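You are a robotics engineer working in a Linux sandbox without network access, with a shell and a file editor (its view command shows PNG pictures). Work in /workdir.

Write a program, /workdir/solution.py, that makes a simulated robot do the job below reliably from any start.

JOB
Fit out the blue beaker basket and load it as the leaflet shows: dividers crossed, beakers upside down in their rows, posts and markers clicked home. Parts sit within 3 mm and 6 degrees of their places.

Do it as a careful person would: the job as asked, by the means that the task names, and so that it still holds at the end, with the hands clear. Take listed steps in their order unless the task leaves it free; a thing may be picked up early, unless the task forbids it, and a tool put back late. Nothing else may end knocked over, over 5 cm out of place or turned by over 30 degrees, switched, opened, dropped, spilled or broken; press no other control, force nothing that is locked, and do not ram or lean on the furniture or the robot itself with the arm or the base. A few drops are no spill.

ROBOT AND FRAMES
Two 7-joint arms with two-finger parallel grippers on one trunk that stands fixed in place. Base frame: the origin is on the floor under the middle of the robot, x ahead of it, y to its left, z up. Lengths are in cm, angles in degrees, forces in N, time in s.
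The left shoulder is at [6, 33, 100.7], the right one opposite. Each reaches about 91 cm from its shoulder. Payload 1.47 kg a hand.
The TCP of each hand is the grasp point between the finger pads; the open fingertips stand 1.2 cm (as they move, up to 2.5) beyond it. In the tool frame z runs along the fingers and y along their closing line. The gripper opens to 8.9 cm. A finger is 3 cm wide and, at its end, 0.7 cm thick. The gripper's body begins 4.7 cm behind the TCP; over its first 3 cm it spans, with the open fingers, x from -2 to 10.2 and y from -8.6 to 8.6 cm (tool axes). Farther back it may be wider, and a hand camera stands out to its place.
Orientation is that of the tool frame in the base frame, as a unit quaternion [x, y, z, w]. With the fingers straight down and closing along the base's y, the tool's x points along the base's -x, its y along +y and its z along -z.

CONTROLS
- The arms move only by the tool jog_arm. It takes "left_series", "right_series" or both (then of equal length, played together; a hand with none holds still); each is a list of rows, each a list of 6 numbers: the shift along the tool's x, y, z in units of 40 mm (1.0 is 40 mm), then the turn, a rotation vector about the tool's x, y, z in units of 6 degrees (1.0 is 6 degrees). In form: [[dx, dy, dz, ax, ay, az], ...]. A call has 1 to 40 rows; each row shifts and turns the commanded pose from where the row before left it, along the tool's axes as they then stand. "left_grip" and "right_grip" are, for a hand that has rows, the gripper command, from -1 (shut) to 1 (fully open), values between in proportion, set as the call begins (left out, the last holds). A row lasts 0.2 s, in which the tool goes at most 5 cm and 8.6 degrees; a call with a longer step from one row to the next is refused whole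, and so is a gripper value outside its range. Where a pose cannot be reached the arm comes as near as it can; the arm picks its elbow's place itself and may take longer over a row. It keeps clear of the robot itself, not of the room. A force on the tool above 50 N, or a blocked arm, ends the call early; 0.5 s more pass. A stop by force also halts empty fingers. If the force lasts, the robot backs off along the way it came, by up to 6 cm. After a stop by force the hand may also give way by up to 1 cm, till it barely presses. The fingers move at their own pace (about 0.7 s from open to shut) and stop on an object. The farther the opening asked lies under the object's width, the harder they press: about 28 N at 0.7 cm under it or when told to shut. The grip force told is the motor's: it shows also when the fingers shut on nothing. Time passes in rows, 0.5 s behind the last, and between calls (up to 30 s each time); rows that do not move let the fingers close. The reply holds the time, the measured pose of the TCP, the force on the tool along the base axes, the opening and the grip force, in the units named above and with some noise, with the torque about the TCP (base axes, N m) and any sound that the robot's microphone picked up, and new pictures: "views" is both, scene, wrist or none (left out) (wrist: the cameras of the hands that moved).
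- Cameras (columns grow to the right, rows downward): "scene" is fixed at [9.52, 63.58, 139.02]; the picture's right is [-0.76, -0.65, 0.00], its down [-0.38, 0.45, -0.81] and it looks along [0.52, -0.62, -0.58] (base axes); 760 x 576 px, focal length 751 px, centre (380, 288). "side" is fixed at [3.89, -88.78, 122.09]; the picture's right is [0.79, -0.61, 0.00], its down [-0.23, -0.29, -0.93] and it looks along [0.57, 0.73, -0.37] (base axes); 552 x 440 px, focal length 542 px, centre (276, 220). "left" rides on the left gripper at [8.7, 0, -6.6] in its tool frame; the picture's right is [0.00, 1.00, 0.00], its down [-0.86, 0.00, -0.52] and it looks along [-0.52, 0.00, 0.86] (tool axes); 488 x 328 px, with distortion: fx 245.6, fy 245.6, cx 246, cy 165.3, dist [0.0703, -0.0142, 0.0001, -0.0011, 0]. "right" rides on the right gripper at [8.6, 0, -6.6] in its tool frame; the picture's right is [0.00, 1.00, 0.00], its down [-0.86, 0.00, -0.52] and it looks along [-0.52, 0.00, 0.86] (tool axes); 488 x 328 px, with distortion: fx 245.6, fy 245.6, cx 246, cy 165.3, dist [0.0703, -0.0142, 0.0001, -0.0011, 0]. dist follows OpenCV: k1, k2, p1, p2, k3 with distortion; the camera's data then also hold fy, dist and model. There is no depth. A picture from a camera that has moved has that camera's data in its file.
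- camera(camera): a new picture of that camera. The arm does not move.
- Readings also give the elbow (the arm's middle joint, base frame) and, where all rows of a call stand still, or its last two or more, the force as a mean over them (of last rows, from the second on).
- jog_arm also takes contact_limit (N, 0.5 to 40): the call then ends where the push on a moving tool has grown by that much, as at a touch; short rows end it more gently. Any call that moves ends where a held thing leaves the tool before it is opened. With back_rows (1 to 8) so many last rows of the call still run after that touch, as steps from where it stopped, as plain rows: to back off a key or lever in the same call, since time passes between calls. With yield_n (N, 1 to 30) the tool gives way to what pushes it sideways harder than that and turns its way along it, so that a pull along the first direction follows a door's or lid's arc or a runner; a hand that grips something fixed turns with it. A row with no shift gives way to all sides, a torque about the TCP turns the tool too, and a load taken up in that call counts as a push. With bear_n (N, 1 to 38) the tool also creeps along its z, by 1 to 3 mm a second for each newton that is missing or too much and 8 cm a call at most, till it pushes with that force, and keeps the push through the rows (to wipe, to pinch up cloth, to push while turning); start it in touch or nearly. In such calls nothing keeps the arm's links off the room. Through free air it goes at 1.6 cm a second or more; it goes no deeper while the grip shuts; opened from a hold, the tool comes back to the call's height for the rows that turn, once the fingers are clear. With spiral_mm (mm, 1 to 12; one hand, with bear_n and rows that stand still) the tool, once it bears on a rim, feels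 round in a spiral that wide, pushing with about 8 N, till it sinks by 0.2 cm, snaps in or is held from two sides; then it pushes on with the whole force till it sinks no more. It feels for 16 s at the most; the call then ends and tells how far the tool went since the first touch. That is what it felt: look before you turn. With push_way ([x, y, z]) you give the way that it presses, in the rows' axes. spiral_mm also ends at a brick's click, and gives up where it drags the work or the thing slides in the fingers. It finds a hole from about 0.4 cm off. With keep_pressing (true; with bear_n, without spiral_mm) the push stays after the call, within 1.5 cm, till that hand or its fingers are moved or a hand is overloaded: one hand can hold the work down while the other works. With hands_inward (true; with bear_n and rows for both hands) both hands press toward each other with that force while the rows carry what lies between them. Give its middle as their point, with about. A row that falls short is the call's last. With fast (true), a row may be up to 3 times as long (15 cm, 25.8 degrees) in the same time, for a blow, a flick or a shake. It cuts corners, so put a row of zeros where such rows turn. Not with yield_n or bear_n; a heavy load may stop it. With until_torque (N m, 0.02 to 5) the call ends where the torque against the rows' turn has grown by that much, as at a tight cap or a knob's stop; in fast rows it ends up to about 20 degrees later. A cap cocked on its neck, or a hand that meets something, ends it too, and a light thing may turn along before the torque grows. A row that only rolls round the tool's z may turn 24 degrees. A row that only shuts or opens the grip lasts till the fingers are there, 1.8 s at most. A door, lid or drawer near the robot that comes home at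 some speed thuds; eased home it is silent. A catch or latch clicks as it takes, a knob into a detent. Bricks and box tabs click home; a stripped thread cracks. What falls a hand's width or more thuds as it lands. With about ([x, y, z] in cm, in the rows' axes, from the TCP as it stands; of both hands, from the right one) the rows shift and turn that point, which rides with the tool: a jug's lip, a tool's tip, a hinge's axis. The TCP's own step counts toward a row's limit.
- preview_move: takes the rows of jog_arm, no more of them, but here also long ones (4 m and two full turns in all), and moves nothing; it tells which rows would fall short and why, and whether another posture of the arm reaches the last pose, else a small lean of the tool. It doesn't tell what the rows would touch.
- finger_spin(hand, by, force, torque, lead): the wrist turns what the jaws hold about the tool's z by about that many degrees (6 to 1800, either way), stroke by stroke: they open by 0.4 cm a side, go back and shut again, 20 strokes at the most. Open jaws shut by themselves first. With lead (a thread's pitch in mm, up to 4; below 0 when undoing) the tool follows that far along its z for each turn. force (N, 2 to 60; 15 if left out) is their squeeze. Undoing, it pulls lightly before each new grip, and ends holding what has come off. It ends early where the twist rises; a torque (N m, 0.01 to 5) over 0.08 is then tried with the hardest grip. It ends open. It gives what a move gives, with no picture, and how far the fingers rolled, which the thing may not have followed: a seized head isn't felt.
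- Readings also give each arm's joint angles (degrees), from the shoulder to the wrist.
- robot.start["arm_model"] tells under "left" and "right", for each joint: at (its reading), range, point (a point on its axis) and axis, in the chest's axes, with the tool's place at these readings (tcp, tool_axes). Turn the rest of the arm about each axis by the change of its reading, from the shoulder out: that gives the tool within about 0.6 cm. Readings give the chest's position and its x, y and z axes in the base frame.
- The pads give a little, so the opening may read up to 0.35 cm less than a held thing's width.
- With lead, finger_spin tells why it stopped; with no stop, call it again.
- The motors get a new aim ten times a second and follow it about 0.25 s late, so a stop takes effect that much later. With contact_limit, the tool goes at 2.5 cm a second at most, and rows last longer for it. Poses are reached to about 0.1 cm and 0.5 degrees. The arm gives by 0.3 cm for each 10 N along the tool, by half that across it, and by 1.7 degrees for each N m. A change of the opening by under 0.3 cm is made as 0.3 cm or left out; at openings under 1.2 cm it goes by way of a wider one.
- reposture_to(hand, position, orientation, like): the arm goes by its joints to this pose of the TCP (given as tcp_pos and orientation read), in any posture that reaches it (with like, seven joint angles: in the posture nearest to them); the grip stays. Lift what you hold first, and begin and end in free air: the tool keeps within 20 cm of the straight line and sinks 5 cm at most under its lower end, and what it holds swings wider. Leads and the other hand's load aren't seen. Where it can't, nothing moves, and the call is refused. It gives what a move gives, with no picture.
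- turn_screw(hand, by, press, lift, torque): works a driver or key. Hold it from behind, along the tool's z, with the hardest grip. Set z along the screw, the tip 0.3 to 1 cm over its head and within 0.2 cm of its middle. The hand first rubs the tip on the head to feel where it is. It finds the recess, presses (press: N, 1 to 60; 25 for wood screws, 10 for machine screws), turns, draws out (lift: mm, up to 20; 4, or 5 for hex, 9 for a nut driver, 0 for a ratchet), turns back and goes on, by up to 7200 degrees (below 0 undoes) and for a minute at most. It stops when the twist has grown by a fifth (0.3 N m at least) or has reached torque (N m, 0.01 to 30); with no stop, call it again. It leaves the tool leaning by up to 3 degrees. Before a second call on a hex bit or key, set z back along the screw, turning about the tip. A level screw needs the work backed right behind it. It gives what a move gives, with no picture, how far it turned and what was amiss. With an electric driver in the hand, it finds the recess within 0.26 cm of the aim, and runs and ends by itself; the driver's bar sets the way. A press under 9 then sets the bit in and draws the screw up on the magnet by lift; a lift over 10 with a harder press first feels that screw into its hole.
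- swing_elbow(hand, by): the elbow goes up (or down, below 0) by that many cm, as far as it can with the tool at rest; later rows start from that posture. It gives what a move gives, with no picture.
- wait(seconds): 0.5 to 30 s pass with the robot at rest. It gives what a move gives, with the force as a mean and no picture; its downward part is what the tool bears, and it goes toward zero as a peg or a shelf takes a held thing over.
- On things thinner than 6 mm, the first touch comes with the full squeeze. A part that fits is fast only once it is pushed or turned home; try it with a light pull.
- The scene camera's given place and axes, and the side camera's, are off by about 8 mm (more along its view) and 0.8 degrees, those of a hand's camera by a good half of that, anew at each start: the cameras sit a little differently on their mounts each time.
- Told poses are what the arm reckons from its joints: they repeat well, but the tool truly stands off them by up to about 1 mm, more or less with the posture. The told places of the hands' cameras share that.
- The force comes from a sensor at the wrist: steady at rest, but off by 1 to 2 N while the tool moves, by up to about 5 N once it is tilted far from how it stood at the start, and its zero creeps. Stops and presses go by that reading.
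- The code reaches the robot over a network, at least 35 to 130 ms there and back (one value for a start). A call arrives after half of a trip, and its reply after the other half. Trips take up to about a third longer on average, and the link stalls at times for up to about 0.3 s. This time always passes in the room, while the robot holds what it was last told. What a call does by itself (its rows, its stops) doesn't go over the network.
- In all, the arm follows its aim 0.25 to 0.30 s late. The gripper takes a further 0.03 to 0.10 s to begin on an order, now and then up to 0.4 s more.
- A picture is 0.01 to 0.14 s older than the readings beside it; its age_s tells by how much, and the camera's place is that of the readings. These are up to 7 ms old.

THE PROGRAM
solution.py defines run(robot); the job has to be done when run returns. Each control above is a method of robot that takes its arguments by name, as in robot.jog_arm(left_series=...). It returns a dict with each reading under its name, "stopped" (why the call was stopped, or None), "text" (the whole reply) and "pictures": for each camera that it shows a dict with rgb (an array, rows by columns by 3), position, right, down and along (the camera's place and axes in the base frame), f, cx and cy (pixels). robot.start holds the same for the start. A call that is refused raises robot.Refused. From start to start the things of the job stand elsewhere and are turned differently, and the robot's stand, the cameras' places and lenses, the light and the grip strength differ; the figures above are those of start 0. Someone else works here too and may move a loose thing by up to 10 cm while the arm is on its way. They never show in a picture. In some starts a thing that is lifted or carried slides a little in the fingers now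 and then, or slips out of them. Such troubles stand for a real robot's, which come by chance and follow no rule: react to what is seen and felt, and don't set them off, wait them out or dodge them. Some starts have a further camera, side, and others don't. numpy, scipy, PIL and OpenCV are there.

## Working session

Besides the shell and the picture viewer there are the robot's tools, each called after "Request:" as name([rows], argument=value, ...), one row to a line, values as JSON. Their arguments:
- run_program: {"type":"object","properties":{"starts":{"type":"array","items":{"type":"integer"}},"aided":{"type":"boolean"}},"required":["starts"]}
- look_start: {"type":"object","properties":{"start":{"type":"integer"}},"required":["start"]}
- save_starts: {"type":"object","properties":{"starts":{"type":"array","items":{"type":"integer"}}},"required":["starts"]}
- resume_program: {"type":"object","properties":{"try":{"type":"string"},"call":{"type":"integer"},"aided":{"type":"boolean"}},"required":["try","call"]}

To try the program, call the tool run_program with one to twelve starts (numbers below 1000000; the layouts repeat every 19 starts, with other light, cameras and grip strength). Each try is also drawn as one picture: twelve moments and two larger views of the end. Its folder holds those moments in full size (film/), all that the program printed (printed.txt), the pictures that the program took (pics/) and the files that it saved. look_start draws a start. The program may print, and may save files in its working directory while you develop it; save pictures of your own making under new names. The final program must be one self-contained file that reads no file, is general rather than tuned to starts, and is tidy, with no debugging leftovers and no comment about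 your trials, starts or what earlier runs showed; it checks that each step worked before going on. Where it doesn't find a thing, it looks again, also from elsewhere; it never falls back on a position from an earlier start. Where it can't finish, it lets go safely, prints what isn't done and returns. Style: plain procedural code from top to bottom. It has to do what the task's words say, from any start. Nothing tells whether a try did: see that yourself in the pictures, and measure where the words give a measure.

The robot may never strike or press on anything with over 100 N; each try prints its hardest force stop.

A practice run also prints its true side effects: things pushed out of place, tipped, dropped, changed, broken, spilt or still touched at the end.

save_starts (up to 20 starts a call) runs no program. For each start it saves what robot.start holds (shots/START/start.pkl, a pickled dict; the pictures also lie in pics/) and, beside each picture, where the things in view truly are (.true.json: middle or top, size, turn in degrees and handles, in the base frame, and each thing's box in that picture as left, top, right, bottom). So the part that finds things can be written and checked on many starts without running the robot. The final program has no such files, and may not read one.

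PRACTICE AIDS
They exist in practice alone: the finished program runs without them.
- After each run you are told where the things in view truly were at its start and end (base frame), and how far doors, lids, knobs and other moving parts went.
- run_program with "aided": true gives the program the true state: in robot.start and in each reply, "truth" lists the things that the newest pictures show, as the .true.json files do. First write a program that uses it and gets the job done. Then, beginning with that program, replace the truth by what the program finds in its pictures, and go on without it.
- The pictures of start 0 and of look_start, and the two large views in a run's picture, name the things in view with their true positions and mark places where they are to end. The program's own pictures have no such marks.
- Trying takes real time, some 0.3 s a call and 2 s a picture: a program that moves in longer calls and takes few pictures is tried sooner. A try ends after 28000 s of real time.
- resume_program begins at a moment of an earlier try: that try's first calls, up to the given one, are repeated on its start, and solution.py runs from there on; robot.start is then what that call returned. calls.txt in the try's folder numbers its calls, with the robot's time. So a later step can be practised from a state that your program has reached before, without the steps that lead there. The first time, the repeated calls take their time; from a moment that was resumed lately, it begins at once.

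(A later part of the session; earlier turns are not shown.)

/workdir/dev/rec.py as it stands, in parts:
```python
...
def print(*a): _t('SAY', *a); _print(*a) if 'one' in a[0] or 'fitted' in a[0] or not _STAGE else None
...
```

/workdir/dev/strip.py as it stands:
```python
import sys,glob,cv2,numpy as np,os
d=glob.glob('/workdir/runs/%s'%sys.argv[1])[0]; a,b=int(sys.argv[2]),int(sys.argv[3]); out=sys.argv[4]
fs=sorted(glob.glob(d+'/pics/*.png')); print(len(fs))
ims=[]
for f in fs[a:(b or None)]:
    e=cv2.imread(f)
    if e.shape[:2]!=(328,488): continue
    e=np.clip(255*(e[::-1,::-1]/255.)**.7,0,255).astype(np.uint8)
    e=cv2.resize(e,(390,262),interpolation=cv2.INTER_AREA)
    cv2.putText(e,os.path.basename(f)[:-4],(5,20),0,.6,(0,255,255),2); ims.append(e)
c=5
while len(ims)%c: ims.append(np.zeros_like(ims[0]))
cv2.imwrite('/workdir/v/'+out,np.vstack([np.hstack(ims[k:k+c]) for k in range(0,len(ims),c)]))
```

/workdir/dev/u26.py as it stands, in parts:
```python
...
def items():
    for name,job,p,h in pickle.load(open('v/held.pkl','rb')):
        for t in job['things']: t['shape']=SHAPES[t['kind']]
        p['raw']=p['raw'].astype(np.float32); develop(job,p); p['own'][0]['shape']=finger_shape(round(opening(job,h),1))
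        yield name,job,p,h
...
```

View /workdir/v/a.png

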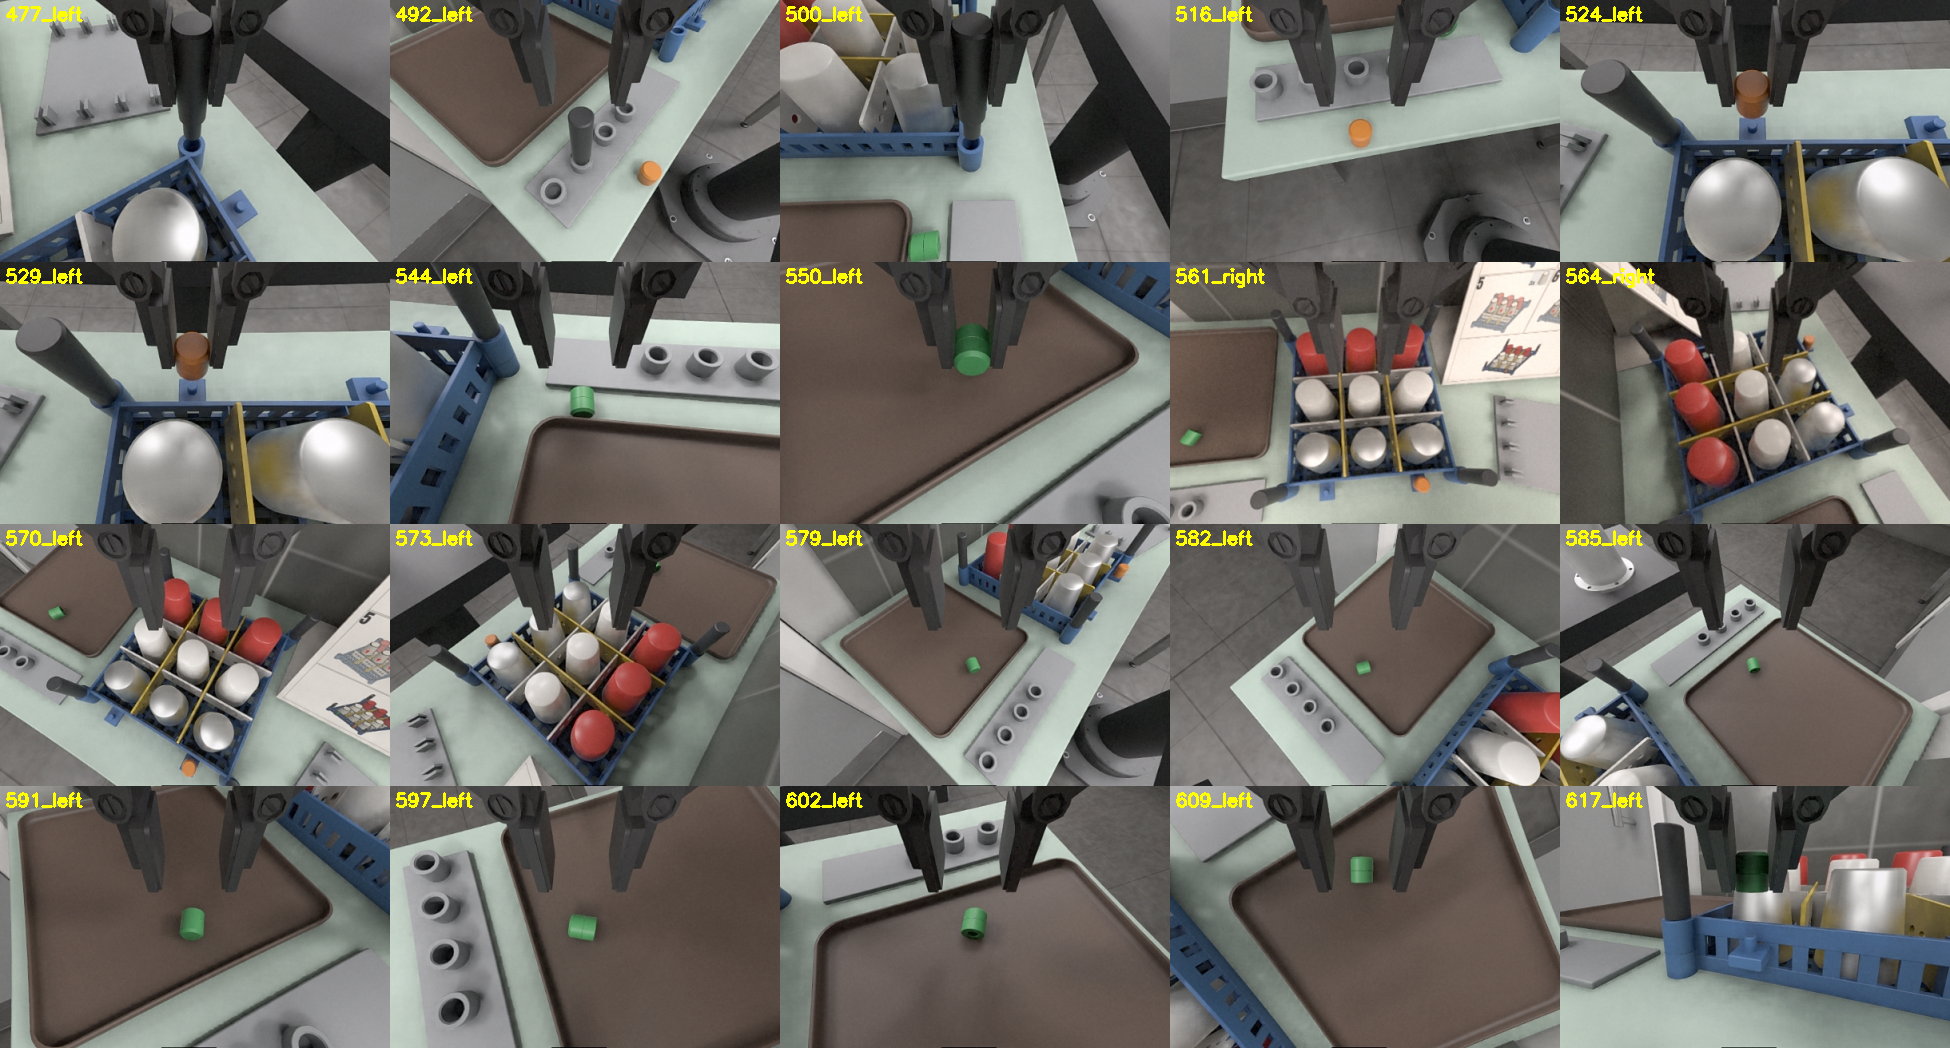

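View /workdir/v/b.png

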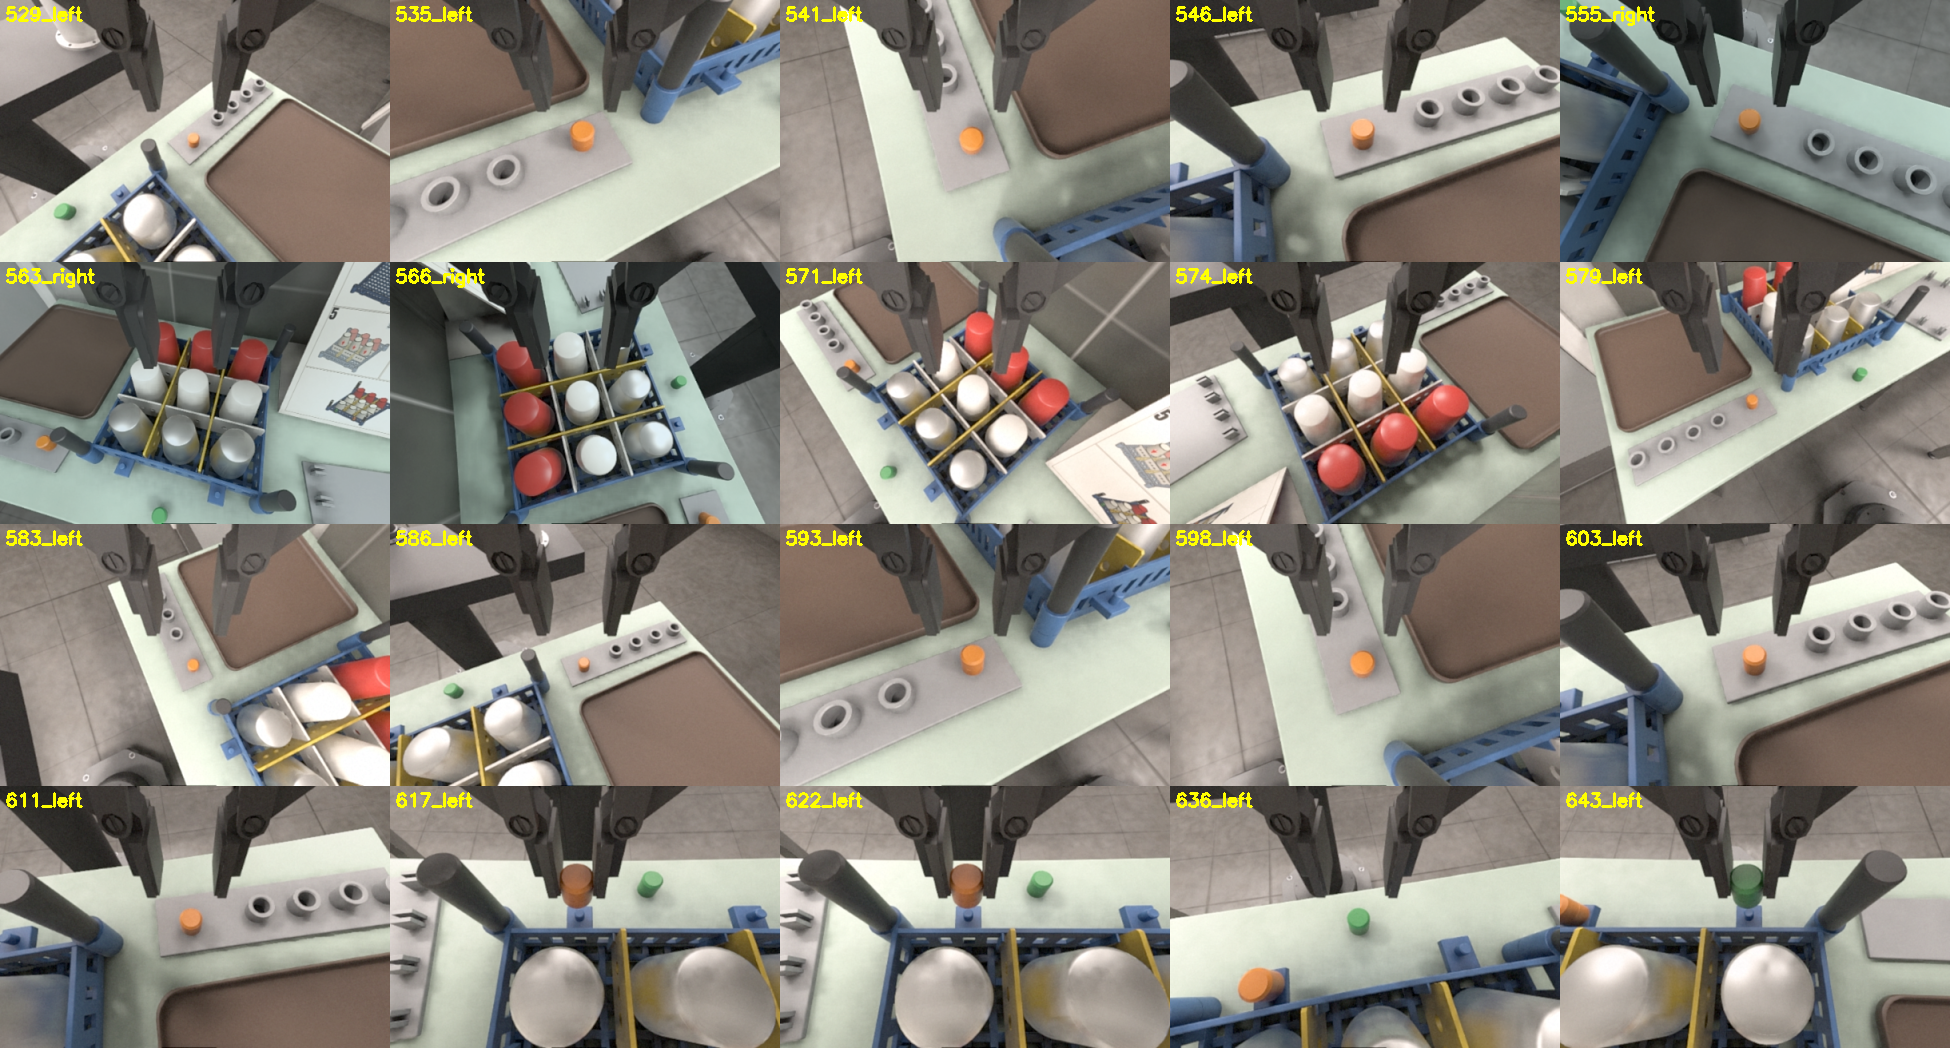

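View /workdir/v/c.png

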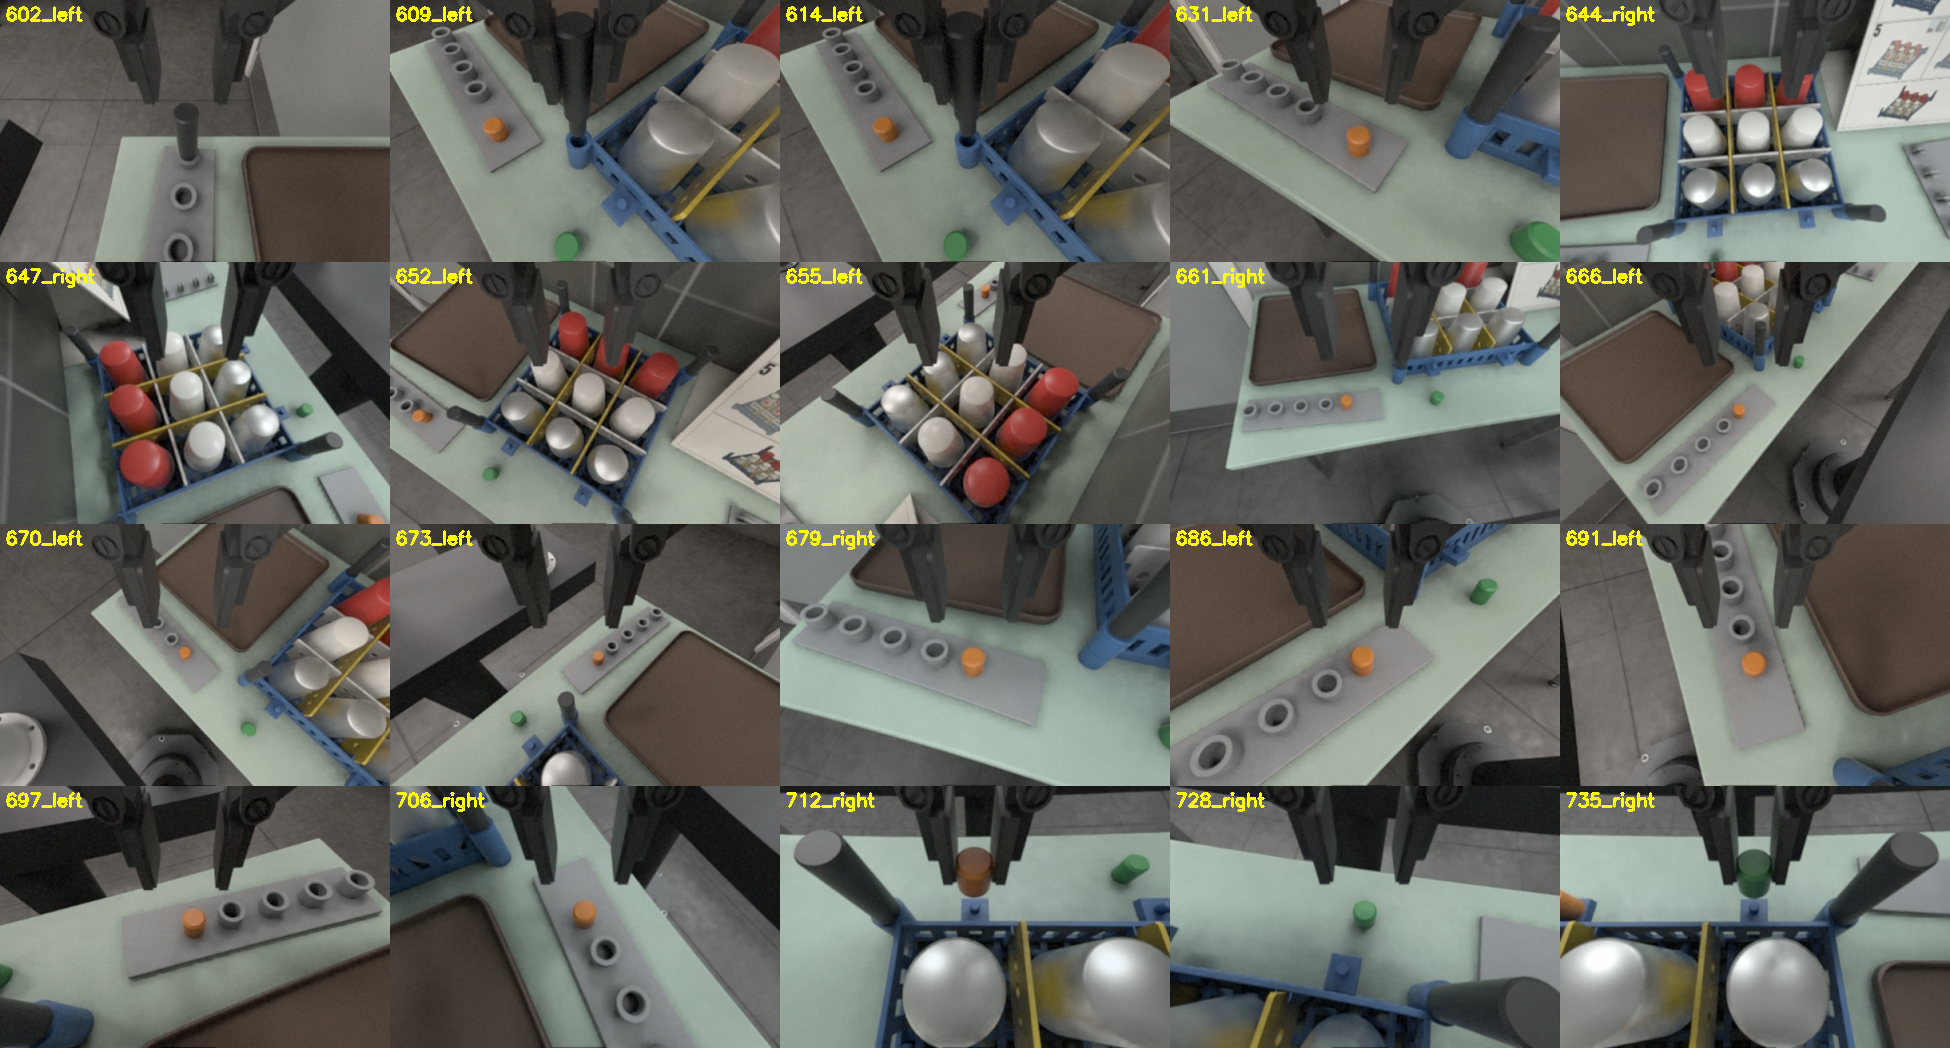

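```bash
cd /workdir && python dev/strip.py 030_start142 0 25 a.png; for s in 136 138 141; do echo $s; ls runs/030_start$s/pics/*.png | xargs -n1 basename | sed 's/.png//; s/_left/L/; s/_right/R/' | tr '\n' ' '; echo; done
```

```text
88
136
000L 000R 000_scene 000_side 012R 015R 019R 025L 029L 032L 036L 040L 043L 049R 053R 063R 073R 076L 097R 106R 109L 133R 142R 145L 160R 169R 172L 187L 196L 207L 212L 221L 232L 238L 247L 253L 259L 267L 278L 284L 293L 299L 307L 316L 323L 329L 342R 345R 352L 355L 360L 364L 367L 372L 384R 387R 393L 396L 402L 405L 408L 413L 422L 428L 434L 441L 447L 453L 461L 467L 477R 485R 491R 500L 510L 527L 533L 548L 557L 571L 578L 596R 604R 619R 626R 638R 641R 648L 651L 
138
000L 000R 000_scene 000_side 012R 015R 019R 025L 028L 032L 036L 039L 043L 049R 052R 062R 071R 075L 096R 105R 108L 132R 148R 151R 158L 161L 167R 170R 174R 180R 183R 186R 193R 204L 205R 216L 219R 236R 245R 248L 263R 272R 282R 288R 295R 306R 314L 323L 333L 338L 347L 353L 360R 369R 375R 383L 392L 398L 405L 415L 421L 427L 436L 442L 448L 456L 463L 470L 479L 485L 494R 504R 509R 527L 533L 549L 558L 574L 581L 586L 601L 610L 622L 630L 646R 649R 654L 657L 
141
000L 000R 000_scene 000_side 012R 015R 019R 025L 029L 032L 036L 040L 043L 049R 053R 063R 072R 076L 097R 106R 109L 133R 142R 145L 161R 170R 173L 188L 197L 208L 213L 222L 229L 235L 244L 250L 255L 264L 270L 277L 285L 294L 301L 317R 320R 327L 330L 336L 339L 342L 347L 355L 365L 373L 382L 388L 395L 403L 409L 415L 424L 430L 437L 447L 453L 460L 471L 478L 485L 488R 507L 514L 530L 539L 554L 561L 566L 571L 574R 592L 598L 609L 620L 626L 641R 644R 649L 652L 657L 665L 673L 679R 682R 688L 691L 
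```

View /workdir/v/a.png

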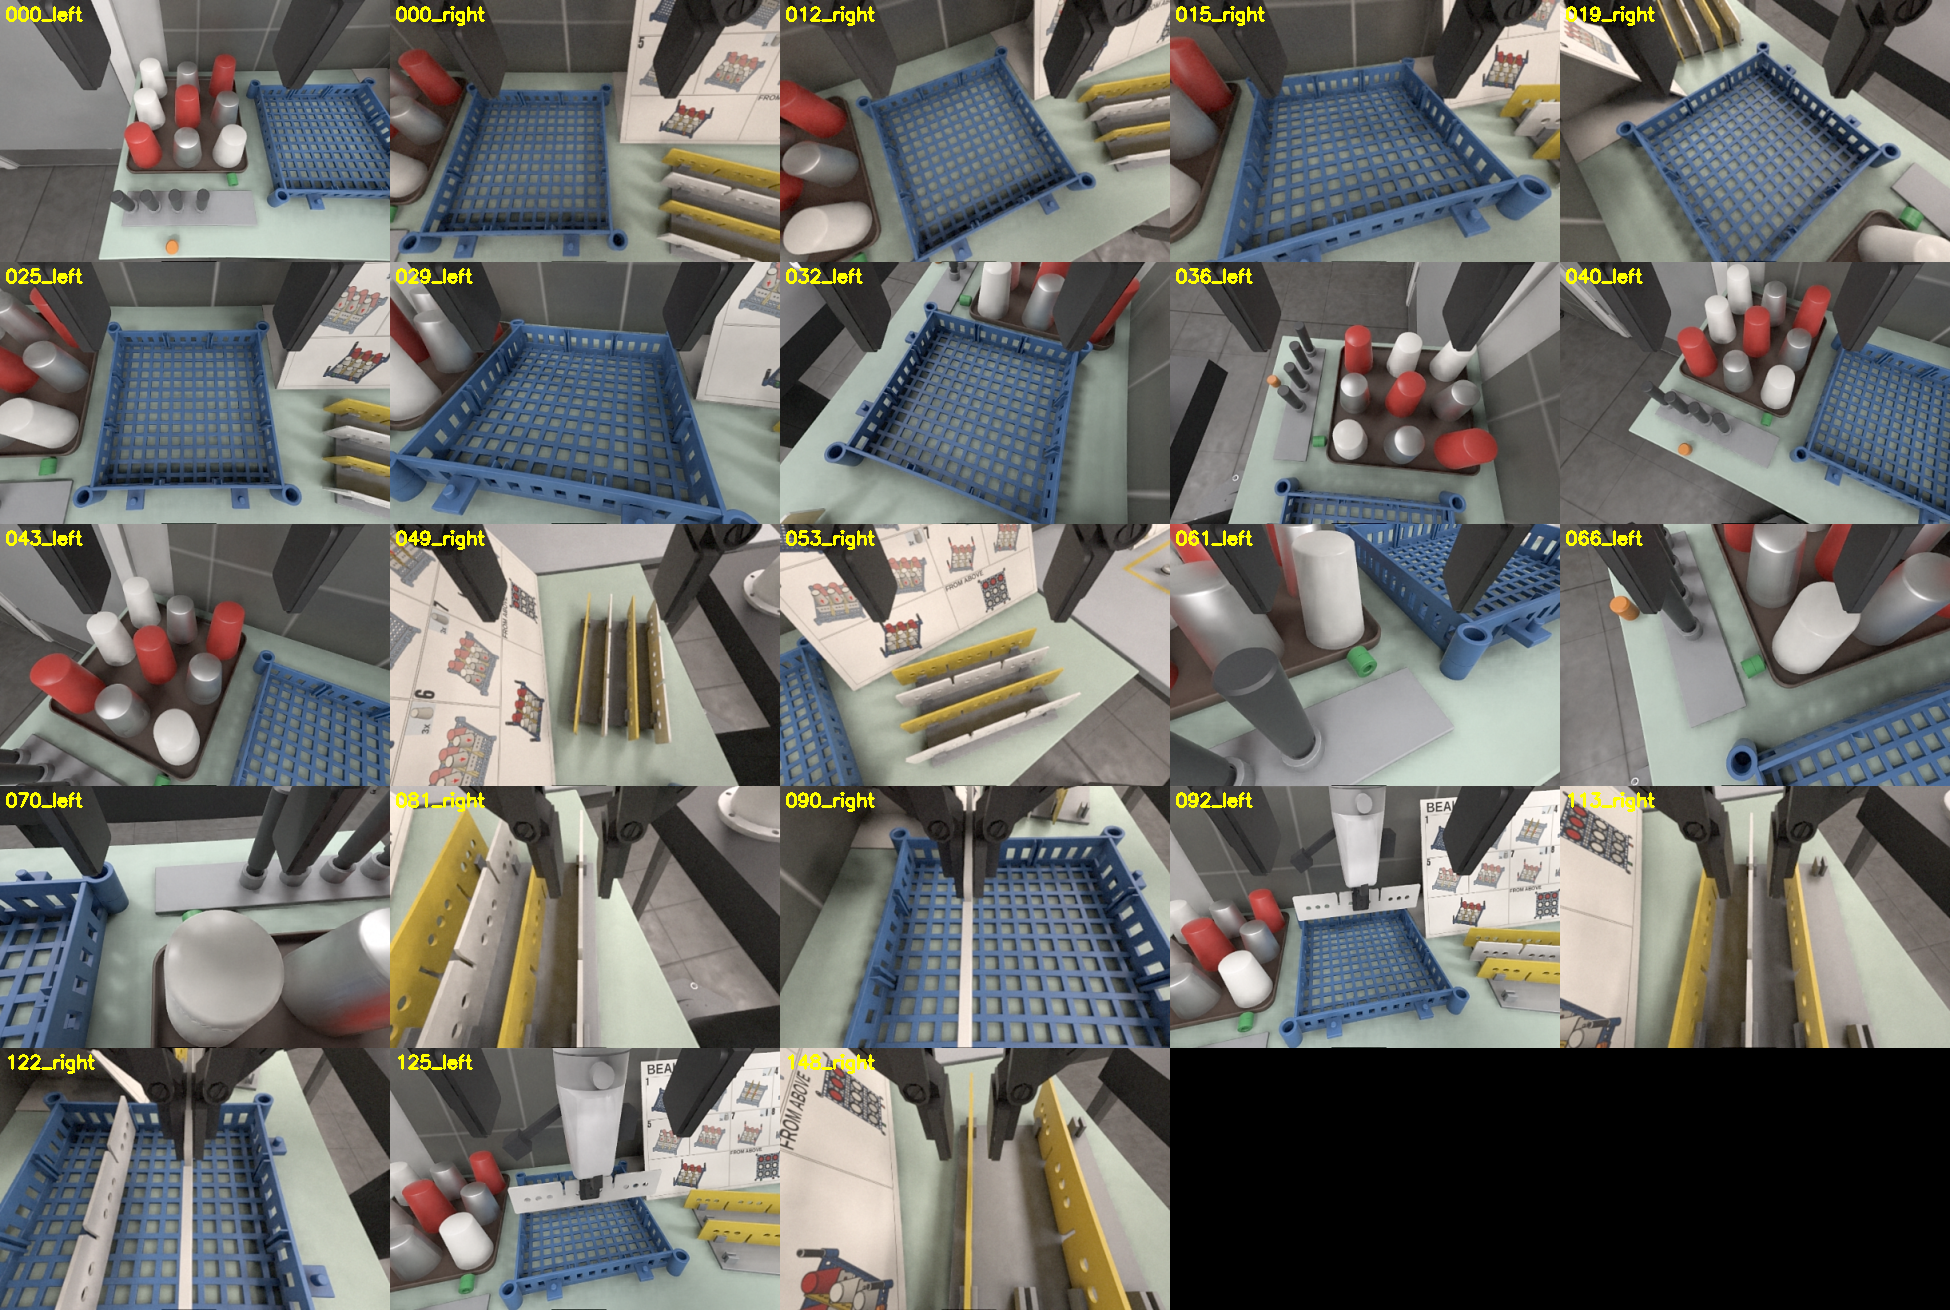

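```bash
cd /workdir && python - <<'E'
import cv2,numpy as np,glob
rows={'136':['323','329','352','364','372'],'138':['132','148','158','170','204'],'141':['294','301','327','339','355'],'141 ':['620','626','657','665','673'],'149':[]}
fs=sorted(glob.glob('runs/031_start149/pics/*.png')); print([f.split('/')[-1][:-4] for f in fs])
out=[]
for s,ks in rows.items():
    if not ks: continue
    r=[]
    for k in ks:
        f=glob.glob('runs/030_start%s/pics/%s_*.png'%(s.strip(),k))[0]
        e=cv2.imread(f); e=np.clip(255*(e[::-1,::-1]/255.)**.7,0,255).astype(np.uint8); e=cv2.resize(e,(390,262),interpolation=cv2.INTER_AREA)
        cv2.putText(e,s+' '+k,(5,20),0,.6,(0,255,255),2); r.append(e)
    out.append(np.hstack(r))
cv2.imwrite('v/a.png',np.vstack(out))
E
```

```text
['000_left', '000_right', '000_scene', '000_side', '012_right', '015_right', '019_right', '025_left', '028_left', '032_left', '036_left', '039_left', '043_left', '049_right', '052_right', '063_right', '073_right', '076_left', '097_right', '106_right', '109_left', '133_right', '142_right', '145_left', '161_right', '170_right', '173_left', '189_left', '197_left', '204_left', '209_left', '218_left', '225_left', '230_left', '239_left', '245_left', '253_right', '262_right', '272_right', '281_left', '289_left', '298_left', '305_left', '314_left', '320_left', '326_left', '335_left', '343_left', '352_right', '356_right', '359_right', '366_left', '369_left', '375_right', '381_left', '384_left', '387_left', '392_left', '401_left', '407_left', '414_left', '423_left', '429_left', '437_right', '448_right', '467_left', '474_left', '479_left', '495_left', '504_left', '519_left', '527_left', '544_right', '552_right', '566_right', '572_right', '584_right', '587_right', '593_left', '596_left']
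```

View /workdir/v/a.png

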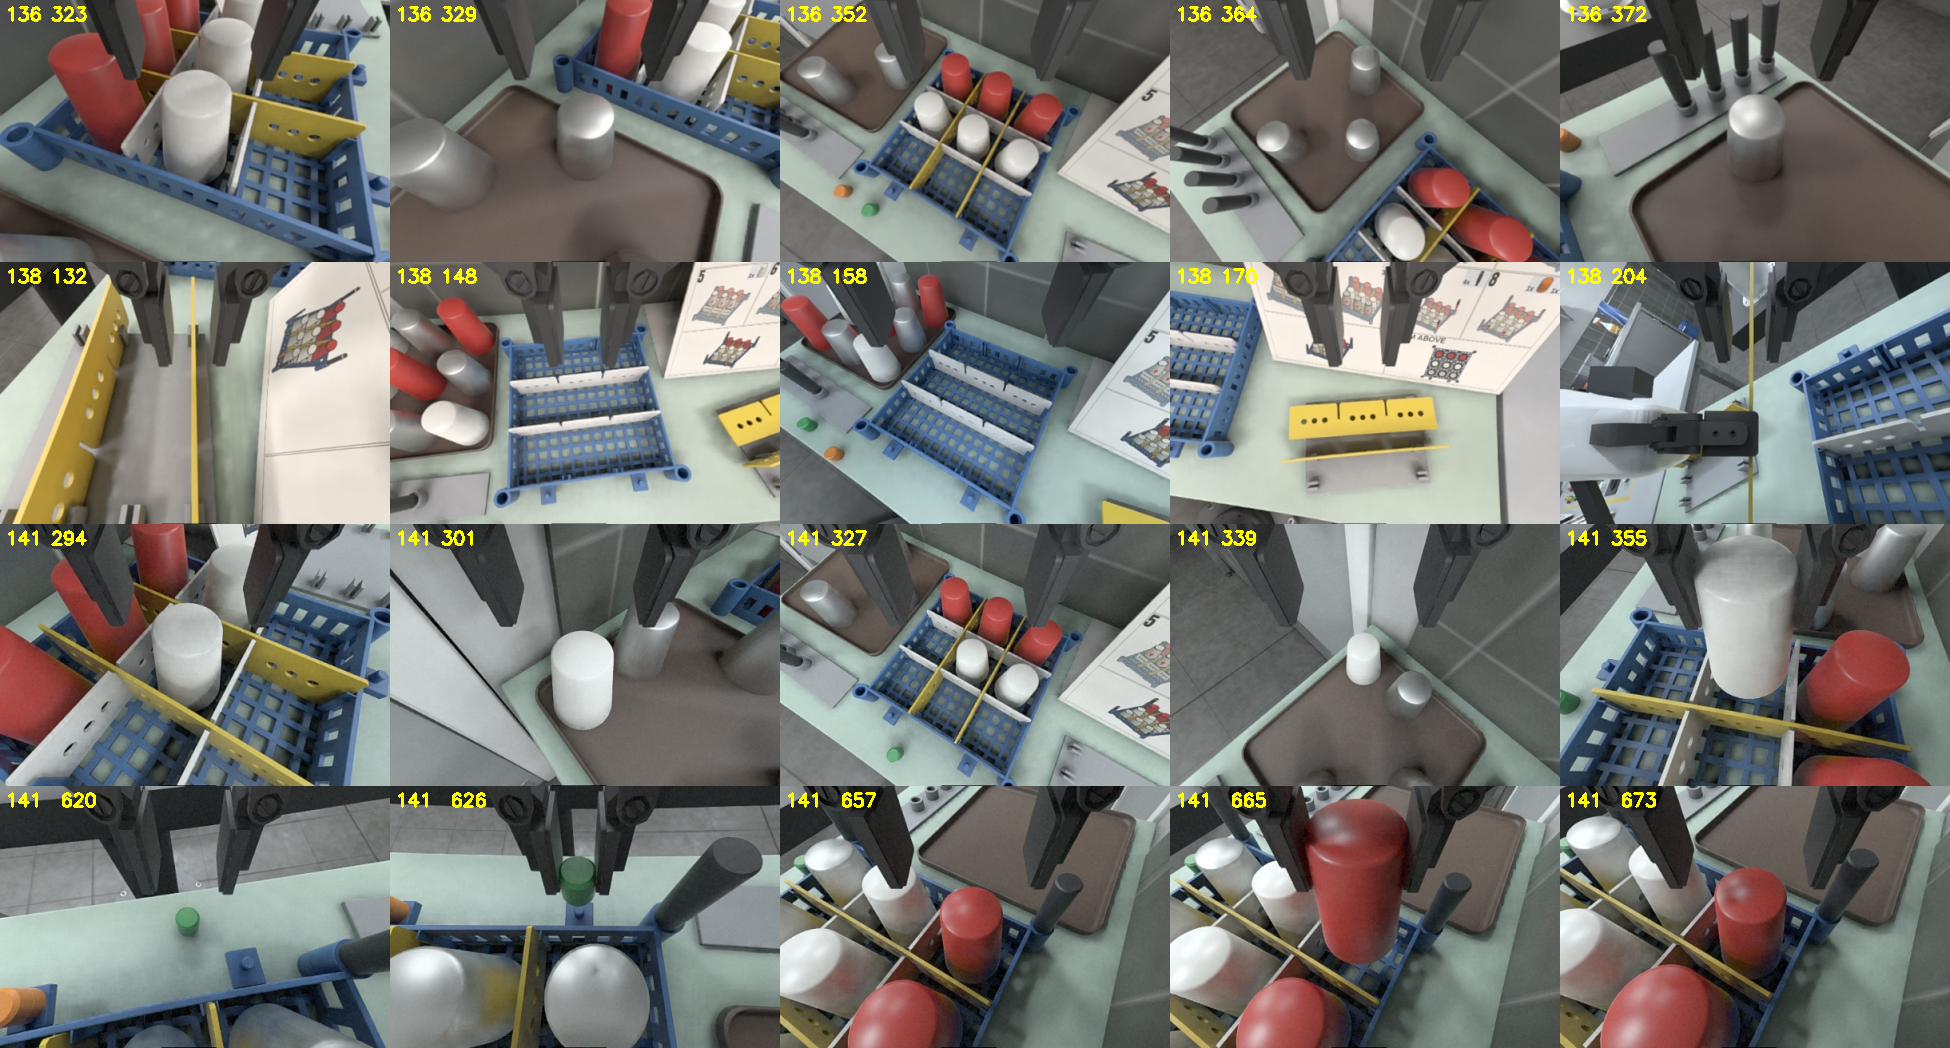

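```bash
cd /workdir && cp solution.py old/solution_final1.py && cat dev/mk.sh; echo ---; cat dev/tq.sh; echo ---; cat dev/tr.sh; echo ---; ls dev | tr '\n' ' '; echo; grep -n "def grips" -A48 src/e_plan.py | head -90
```

```text
#!/bin/bash
# mk.sh [stage dict] [most dict] [seed] [limit] [resume (run, call)]
cd /workdir; cat src/*.py dev/rec.py > solution.py
echo "_STAGE = ${1:-dict()}; _MOST = ${2:-dict()}; _SEED = ${3:-0}; _LIMIT = ${4:-2300}; _RESUME = ${5:-None}" >> solution.py
python -c "import ast;ast.parse(open('solution.py').read())" && python -m pyflakes solution.py 2>/dev/null; wc -l solution.py
---
#!/bin/bash
/workdir/dev/tr.sh "$@" | sed 's/! preview_move.*hand would fall short.*(row [0-9]*: /PV /; s/; short by.*//' | awk '{k=$3 $4 $5 $6 $7 $8 $9; if($3=="PV" && k==p) next; p=k; print}' | grep -v " known \|  *pics\? " | cut -c1-170
---
#!/bin/bash
# tr.sh run [from [to]] : compact trace
sed 's/  */ /g; s/\[ /[/g; s/ \]/]/g; s/look_before_placing/lbp/g; s/follow_basket //; s/\b0\.\([0-9]\)/.\1/g' /workdir/runs/$1/trace.txt | awk -v a=${2:-0} -v b=${3:-99999} '{n=substr($1,2)+0; if(n>=a && n<=b) print}' | cut -c1-200
---
cal003.pkl cal1.py cal2.py cal2_start1.pkl cal2_start10.pkl cal2_start11.pkl cal2_start12.pkl cal2_start13.pkl cal2_start16.pkl cal2_start17.pkl cal2_start18.pkl cal2_start5.pkl cal2_start6.pkl cal_start1.pkl cal_start10.pkl cal_start11.pkl cal_start12.pkl cal_start13.pkl cal_start16.pkl cal_start17.pkl cal_start18.pkl cal_start5.pkl cal_start6.pkl calls.py cams003.pkl chk.py col1.py cr.py dry.py e1.py e2.py e3.py e4.py e50.py e51.py e52.py e53.py ed.py ends.py ends2.py ends3.py fk.py geo.py jl.py lg.py lib0.py m1.py meas.py mk.sh ml.py mock.py mont.py off.py off2.py ov.py p1.py p2.py p3.py post.py rec.py res.sh sn.py stop.py strip.py t1.py t10.py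 t11.py t12.py t2.py t3.py t4.py t5.py t6.py t7.py t8.py t9.py things_start1.pkl things_start10.pkl things_start11.pkl things_start12.pkl things_start13.pkl things_start16.pkl things_start17.pkl things_start18.pkl things_start5.pkl things_start6.pkl tq.sh tr.sh u1.py u10.py u11.py u12.py u13.py u14.py u15.py u16.py u17.py u18.py u19.py u2.py u20.py u21.py u22.py u23.py u24.py u25.py u26.py u27.py u28.py u29.py u3.py u30.py u4.py u5.py u6.py u7.py u8.py u9.py w1.py w2.py w3.py w4.py w5.py w6.py w7.py w8.py x_flat.py 
56:def grips(kind):
57-    """All the ways to take a part. Each has the tool's pose in the part's frame, and the fingers' widths."""
58-    found = []
59-    for tips, cost, placing in (divider_holds if kind in DIVIDERS else round_holds)(kind):
60-        local = apply(inverse(tips), part_skin(kind))
61-        between = local[(np.abs(local[:, 0]) < 1.4) & (local[:, 2] < 0)]
62-        width = round(2 * np.abs(between[:, 1]).max(), 1)
63-        pose = tips @ shift(z=-fingertips(width))
64-        if between[:, 2].min() > -6.0 and clearances([pose], PALM_SKIN, [new_thing(kind, np.eye(4))])[0] > 0.6:
65-            found.append({"pose": pose, "width": width, "open": round(max(width + 1.3, 2.2), 1),
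66-                          "cost": cost, "placing": placing})
67-    return found
68-
69-
70-@functools.cache
71-def twists(kind, step=10):
72-    """The turns about its own axis that leave a part as it was."""
73-    return np.array([turn("z", angle) for angle in range(0, 360, 180 if kind in DIVIDERS else step)])
74-
75-
76-def backed(tools, by):
77-    """Tool poses drawn back from what they grip: as nearly straight up as open fingers can slide along it."""
78-    tools = np.array(tools)
79-    closing = tools[..., :3, 1]
80-    way = (0, 0, 1) - closing * closing[..., 2:] - 2 * np.abs(closing[..., 2:]) * tools[..., :3, 2]
81-    tools[..., :3, 3] += by * unit(way)
82-    return tools
83-
84-
85-def shutting(grip):
86-    """The hand's points as it begins to shut, and as it goes on to the end, with the fingers at their final length."""
87-    widths = grip["open"], round((grip["open"] + grip["width"]) / 2, 1), grip["width"]
88-    first, *later = (hand_skin(width) + (0, 0, fingertips(grip["width"]) - fingertips(width)) for width in widths)
89-    return first, np.concatenate(later)
90-
91-
92-def tilt_cost(tools):
93-    tilt = apart(tools[..., :3, 2], np.array((0, 0, -1)))
94-    return np.where(tilt < 62, 0.5 * (tilt / 28) ** 2, np.inf)
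95-
96-
97-def stances(job, hand, thing, poses, grip, things, tight=False):
98-    """The ways for a hand to come to a grip on a part that has one of some poses, and to go again. If it is `tight`,
99-    the fingertips may touch what it lies on, but mustn't catch on anything as they shut. Gives the part's pose
100-    turned to suit each way, its cost, and the wrist's roll."""
101-    poses = (np.asarray(poses)[:, None] @ twists(thing["kind"])).reshape(-1, 4, 4)
102-    tools = poses @ grip["pose"]
103-    lever = poses[:, :3, :3] @ (middle(thing) - apply(grip["pose"], (0, 0, fingertips(grip["width"]) - 1)))
104-    costs = (tilt_cost(tools) + 0.15 * np.linalg.norm(lever[:, :2], axis=1)
```

```bash
cd /workdir && dev/mk.sh
```

```text
2288 solution.py
```

Request:
run_program(starts=[139,143], aided=true)

```text
start 139: the program ran to its end; ended at 899 s after 587 calls; force stops 0; side effects: none; picture: runs/032_start139/film.png
truly, at the start (base frame, cm): beaker basket middle [53.0, 0.9, 76.2], turned -90.0 degrees; yellow divider middle [50.2, -36.7, 77.3], turned -86.0 degrees; white divider middle [46.2, -37.0, 77.3], turned -86.0 degrees; yellow divider middle [42.2, -37.3, 77.3], turned -86.0 degrees; white divider middle [38.2, -37.7, 77.3], turned -86.0 degrees; red beaker middle [57.6, 29.5, 79.2], turned 90.0 degrees; red beaker middle [48.4, 38.0, 79.2], turned 90.0 degrees; red beaker middle [66.8, 21.0, 79.2], turned 90.0 degrees; white beaker middle [48.4, 21.0, 78.7], turned 90.0 degrees; white beaker middle [66.8, 38.0, 78.7], turned 90.0 degrees; white beaker middle [57.6, 38.0, 78.7], turned 90.0 degrees; steel beaker middle [66.8, 29.5, 78.2], turned 90.0 degrees; steel beaker middle [57.6, 21.0, 78.2], turned 90.0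 degrees; steel beaker middle [48.4, 29.5, 78.2], turned 90.0 degrees; stacking post middle [38.4, 40.6, 79.1], turned 85.0 degrees; stacking post middle [38.0, 36.4, 79.1], turned 85.0 degrees
truly, at the end (base frame, cm): beaker basket middle [52.9, 1.0, 76.2], turned -90.0 degrees; yellow divider middle [53.3, -3.0, 77.2], turned 0.0 degrees; white divider middle [49.3, 1.0, 77.2], turned -90.0 degrees; yellow divider middle [53.3, 5.0, 77.2], turned 0.0 degrees; white divider middle [57.3, 1.0, 77.2], turned -90.0 degrees; red beaker middle [61.2, -7.1, 79.3], turned 61.0 degrees; red beaker middle [61.3, 1.0, 79.3], turned 49.0 degrees; red beaker middle [61.4, 8.9, 79.3], turned 81.0 degrees; white beaker middle [53.3, -7.1, 78.8], turned 70.0 degrees; white beaker middle [53.3, 9.1, 78.8], turned 60.0 degrees; white beaker middle [53.3, 1.0, 78.8], turned 50.0 degrees; steel beaker middle [45.1, 9.1, 78.3], turned 60.0 degrees; steel beaker middle [45.2, -7.0, 78.3], turned 60.0 degrees; steel beaker middle [45.2, 1.0, 78.3], turned 61.0 degrees; stacking post middle [40.1, 14.2, 80.5], turned 45.0 degrees; stacking post middle [40.1, -12.1, 80.5], turned 26.0 degrees
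red beaker: lost
The basket is fitted out and loaded.
err mm 0000102111101--10
cpu 69 real 739 pics 81

start 143: the program ran to its end; ended at 1467 s after 916 calls; force stops 0; side effects: none; picture: runs/032_start143/film.png
truly, at the start (base frame, cm): beaker basket middle [61.8, 10.0, 76.2], turned -90.0 degrees; yellow divider middle [57.3, -19.5, 77.3], turned -82.0 degrees; white divider middle [53.3, -20.0, 77.3], turned -82.0 degrees; yellow divider middle [49.3, -20.6, 77.3], turned -82.0 degrees; white divider middle [45.4, -21.2, 77.3], turned -82.0 degrees; red beaker middle [67.6, 39.5, 79.2], turned 90.0 degrees; red beaker middle [58.4, 48.0, 79.2], turned 90.0 degrees; red beaker middle [76.8, 31.0, 79.2], turned 90.0 degrees; white beaker middle [58.4, 31.0, 78.7], turned 90.0 degrees; white beaker middle [76.8, 48.0, 78.7], turned 90.0 degrees; white beaker middle [67.6, 48.0, 78.7], turned 90.0 degrees; steel beaker middle [76.8, 39.5, 78.2], turned 90.0 degrees; steel beaker middle [67.6, 31.0, 78.2], turned 90.0 degrees; steel beaker middle [58.4, 39.5, 78.2], turned 90.0 degrees; stacking post middle [48.4, 50.1, 79.1], turned 89.0 degrees; stacking post middle [48.3, 45.9, 79.1], turned 89.0 degrees
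truly, at the end (base frame, cm): beaker basket middle [61.9, 10.2, 76.2], turned -90.0 degrees; yellow divider middle [62.3, 6.3, 77.2], turned 0.0 degrees; white divider middle [58.2, 10.2, 77.2], turned -90.0 degrees; yellow divider middle [62.3, 14.3, 77.2], turned 0.0 degrees; white divider middle [66.3, 10.3, 77.2], turned -90.0 degrees; red beaker middle [70.3, 2.3, 79.3], turned 57.0 degrees; red beaker middle [70.4, 10.2, 79.3], turned 47.0 degrees; red beaker middle [70.2, 18.3, 79.3], turned 83.0 degrees; white beaker middle [62.4, 2.2, 78.8], turned 70.0 degrees; white beaker middle [62.2, 18.3, 78.8], turned 60.0 degrees; white beaker middle [62.2, 10.1, 78.8], turned 50.0 degrees; steel beaker middle [54.2, 18.2, 78.3], turned 70.0 degrees; steel beaker middle [54.2, 10.2, 78.3], turned 59.0 degrees; steel beaker middle [54.3, 2.1, 78.3], turned 51.0 degrees; stacking post middle [75.5, -2.9, 80.5], turned 99.0 degrees; stacking post middle [52.4, 32.6, 74.9], turned -5.0 degrees
red beaker: lost
steel beaker: not where it was seen
post: lost
post: lost
Not done: post
err mm 10112112111011---
cpu 124 real 1234 pics 143
```

```bash
cd /workdir && cp old/solution_final1.py solution.py; for s in 139 143; do echo == $s; dev/tq.sh 032_start$s | grep -n -i "marker" | head -30; done
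```

```text
== 139
8:[43 69s] upright orange marker 1 [36.3 21.6 74.6]
9:[43 69s] upright green marker 1 [35.5 8.3 74.]
10:[43 69s] fit settle orange marker q .92 [0. -0. .01 0. 0. .05] 
12:[43 69s] fit settle green marker q .93 [.01 0. 0. 0. 0. .15] 
292:[521 791s] WORK orange marker 1
293:[521 791s] TAKE orange marker left tilt 10->10 yaw 30->0 w 2.0 cost 1.9(.5) from [36.3 21.6 75.7] to [39.3 -6. 77.]
294:[531 806s] fit take orange marker q .90 [.02 .02 0. 0. 0. -0.] 
297:[537 817s] fit measure_in_hand orange marker q .80 [-.01 -0. .04 -0. .04 -0.] 
308:[546 830s] WORK green marker 1
309:[546 830s] TAKE green marker left tilt 10->10 yaw 0->0 w 2.0 cost 1.7(.5) from [35.5 8.3 75.1] to [39.3 8. 77.]
310:[553 838s] fit take green marker q .90 [-.06 .04 0. 0. 0. -0.] 
313:[560 847s] fit measure_in_hand green marker q .76 [-.02 0. -.06 .01 .09 .01] 
== 143
8:[43 68s] upright orange marker 1 [48.6 31. 74.5]
9:[43 68s] upright green marker 1 [44. 9.9 74.1]
10:[43 68s] fit settle orange marker q .87 [0. -0. .02 0. 0. -.61] 
12:[43 68s] fit settle green marker q .89 [.04 -.02 .05 0. 0. -.28] 
298:[564 878s] FORGET check_known orange marker [48.6 30.9 75.7]
313:[591 940s] fit settle orange marker q .87 [-.01 -.01 .1 0. 0. .58] 
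335:[645 1062s] TAKE orange marker left tilt 2->0 yaw 170->-180 w 2.0 cost .2(.0) from [47. 28.4 75.7] to [58.6 31.3 74.4]
336:[651 1071s] fit take orange marker q .76 [-.08 -.06 0. -.06 -.02 .03] 
338:[657 1080s] fit measure_in_hand orange marker q .61 [-.02 .01 .07 .02 .07 0.] 
342:[660 1086s] TAKE orange marker left tilt 0->0 yaw 180->-180 w 2.0 cost .1(.0) from [58.6 31.3 75.5] to [58.6 31.3 74.4]
343:[667 1092s] fit take orange marker q .79 [-.05 -.02 0. 0. 0. 0.] 
345:[673 1099s] fit measure_in_hand orange marker q .56 [-.01 .01 -0. .03 .03 -0.] 
349:[676 1106s] TAKE orange marker left tilt 0->0 yaw 180->-180 w 2.0 cost .1(.0) from [58.6 31.3 75.5] to [58.6 31.3 74.4]
350:[683 1111s] fit take orange marker q .82 [.03 0. 0. 0. 0. 0.] 
352:[689 1119s] fit measure_in_hand orange marker q .58 [-0. .01 .04 .03 .02 -0.] 
356:[692 1125s] TAKE orange marker left tilt 0->0 yaw 180->-180 w 2.0 cost .1(.0) from [58.6 31.3 75.5] to [58.6 31.3 74.4]
357:[699 1130s] fit take orange marker q .83 [-.01 -0. 0. 0. 0. 0.] 
359:[705 1138s] fit measure_in_hand orange marker q .60 [-0. .01 .02 .03 .03 -0.] 
363:[708 1145s] TAKE orange marker left tilt 0->0 yaw 180->-180 w 2.0 cost .1(.0) from [58.7 31.3 75.5] to [58.6 31.3 74.4]
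364:[714 1149s] fit take orange marker q .85 [-.01 0. 0. 0. 0. 0.] 
366:[720 1157s] fit measure_in_hand orange marker q .58 [.01 0. .13 .01 -.05 -0.] 
370:[723 1163s] TAKE orange marker left tilt 0->0 yaw 180->-180 w 2.0 cost .1(.0) from [58.5 31.3 75.5] to [58.6 31.3 74.4]
371:[730 1168s] fit take orange marker q .84 [-.12 -.07 0. 0. 0. 0.] 
373:[736 1176s] fit measure_in_hand orange marker q .57 [-.01 .01 -.02 .03 .05 0.] 
376:[739 1182s] WORK orange marker 1
377:[739 1182s] TAKE orange marker left tilt 9->9 yaw -170->-180 w 2.0 cost 2.1(.5) from [58.7 31.3 75.5] to [48.4 3.1 77.]
378:[746 1190s] fit take orange marker q .81 [.01 -.03 0. 0. 0. -0.] 
381:[754 1203s] fit measure_in_hand orange marker q .67 [-.01 .01 -0. .03 .06 -.02] 
387:[759 1208s] fit measure_in_hand orange marker q .69 [0. 0. .01 .01 -.01 -.01] 
397:[767 1220s] WORK green marker 1
```

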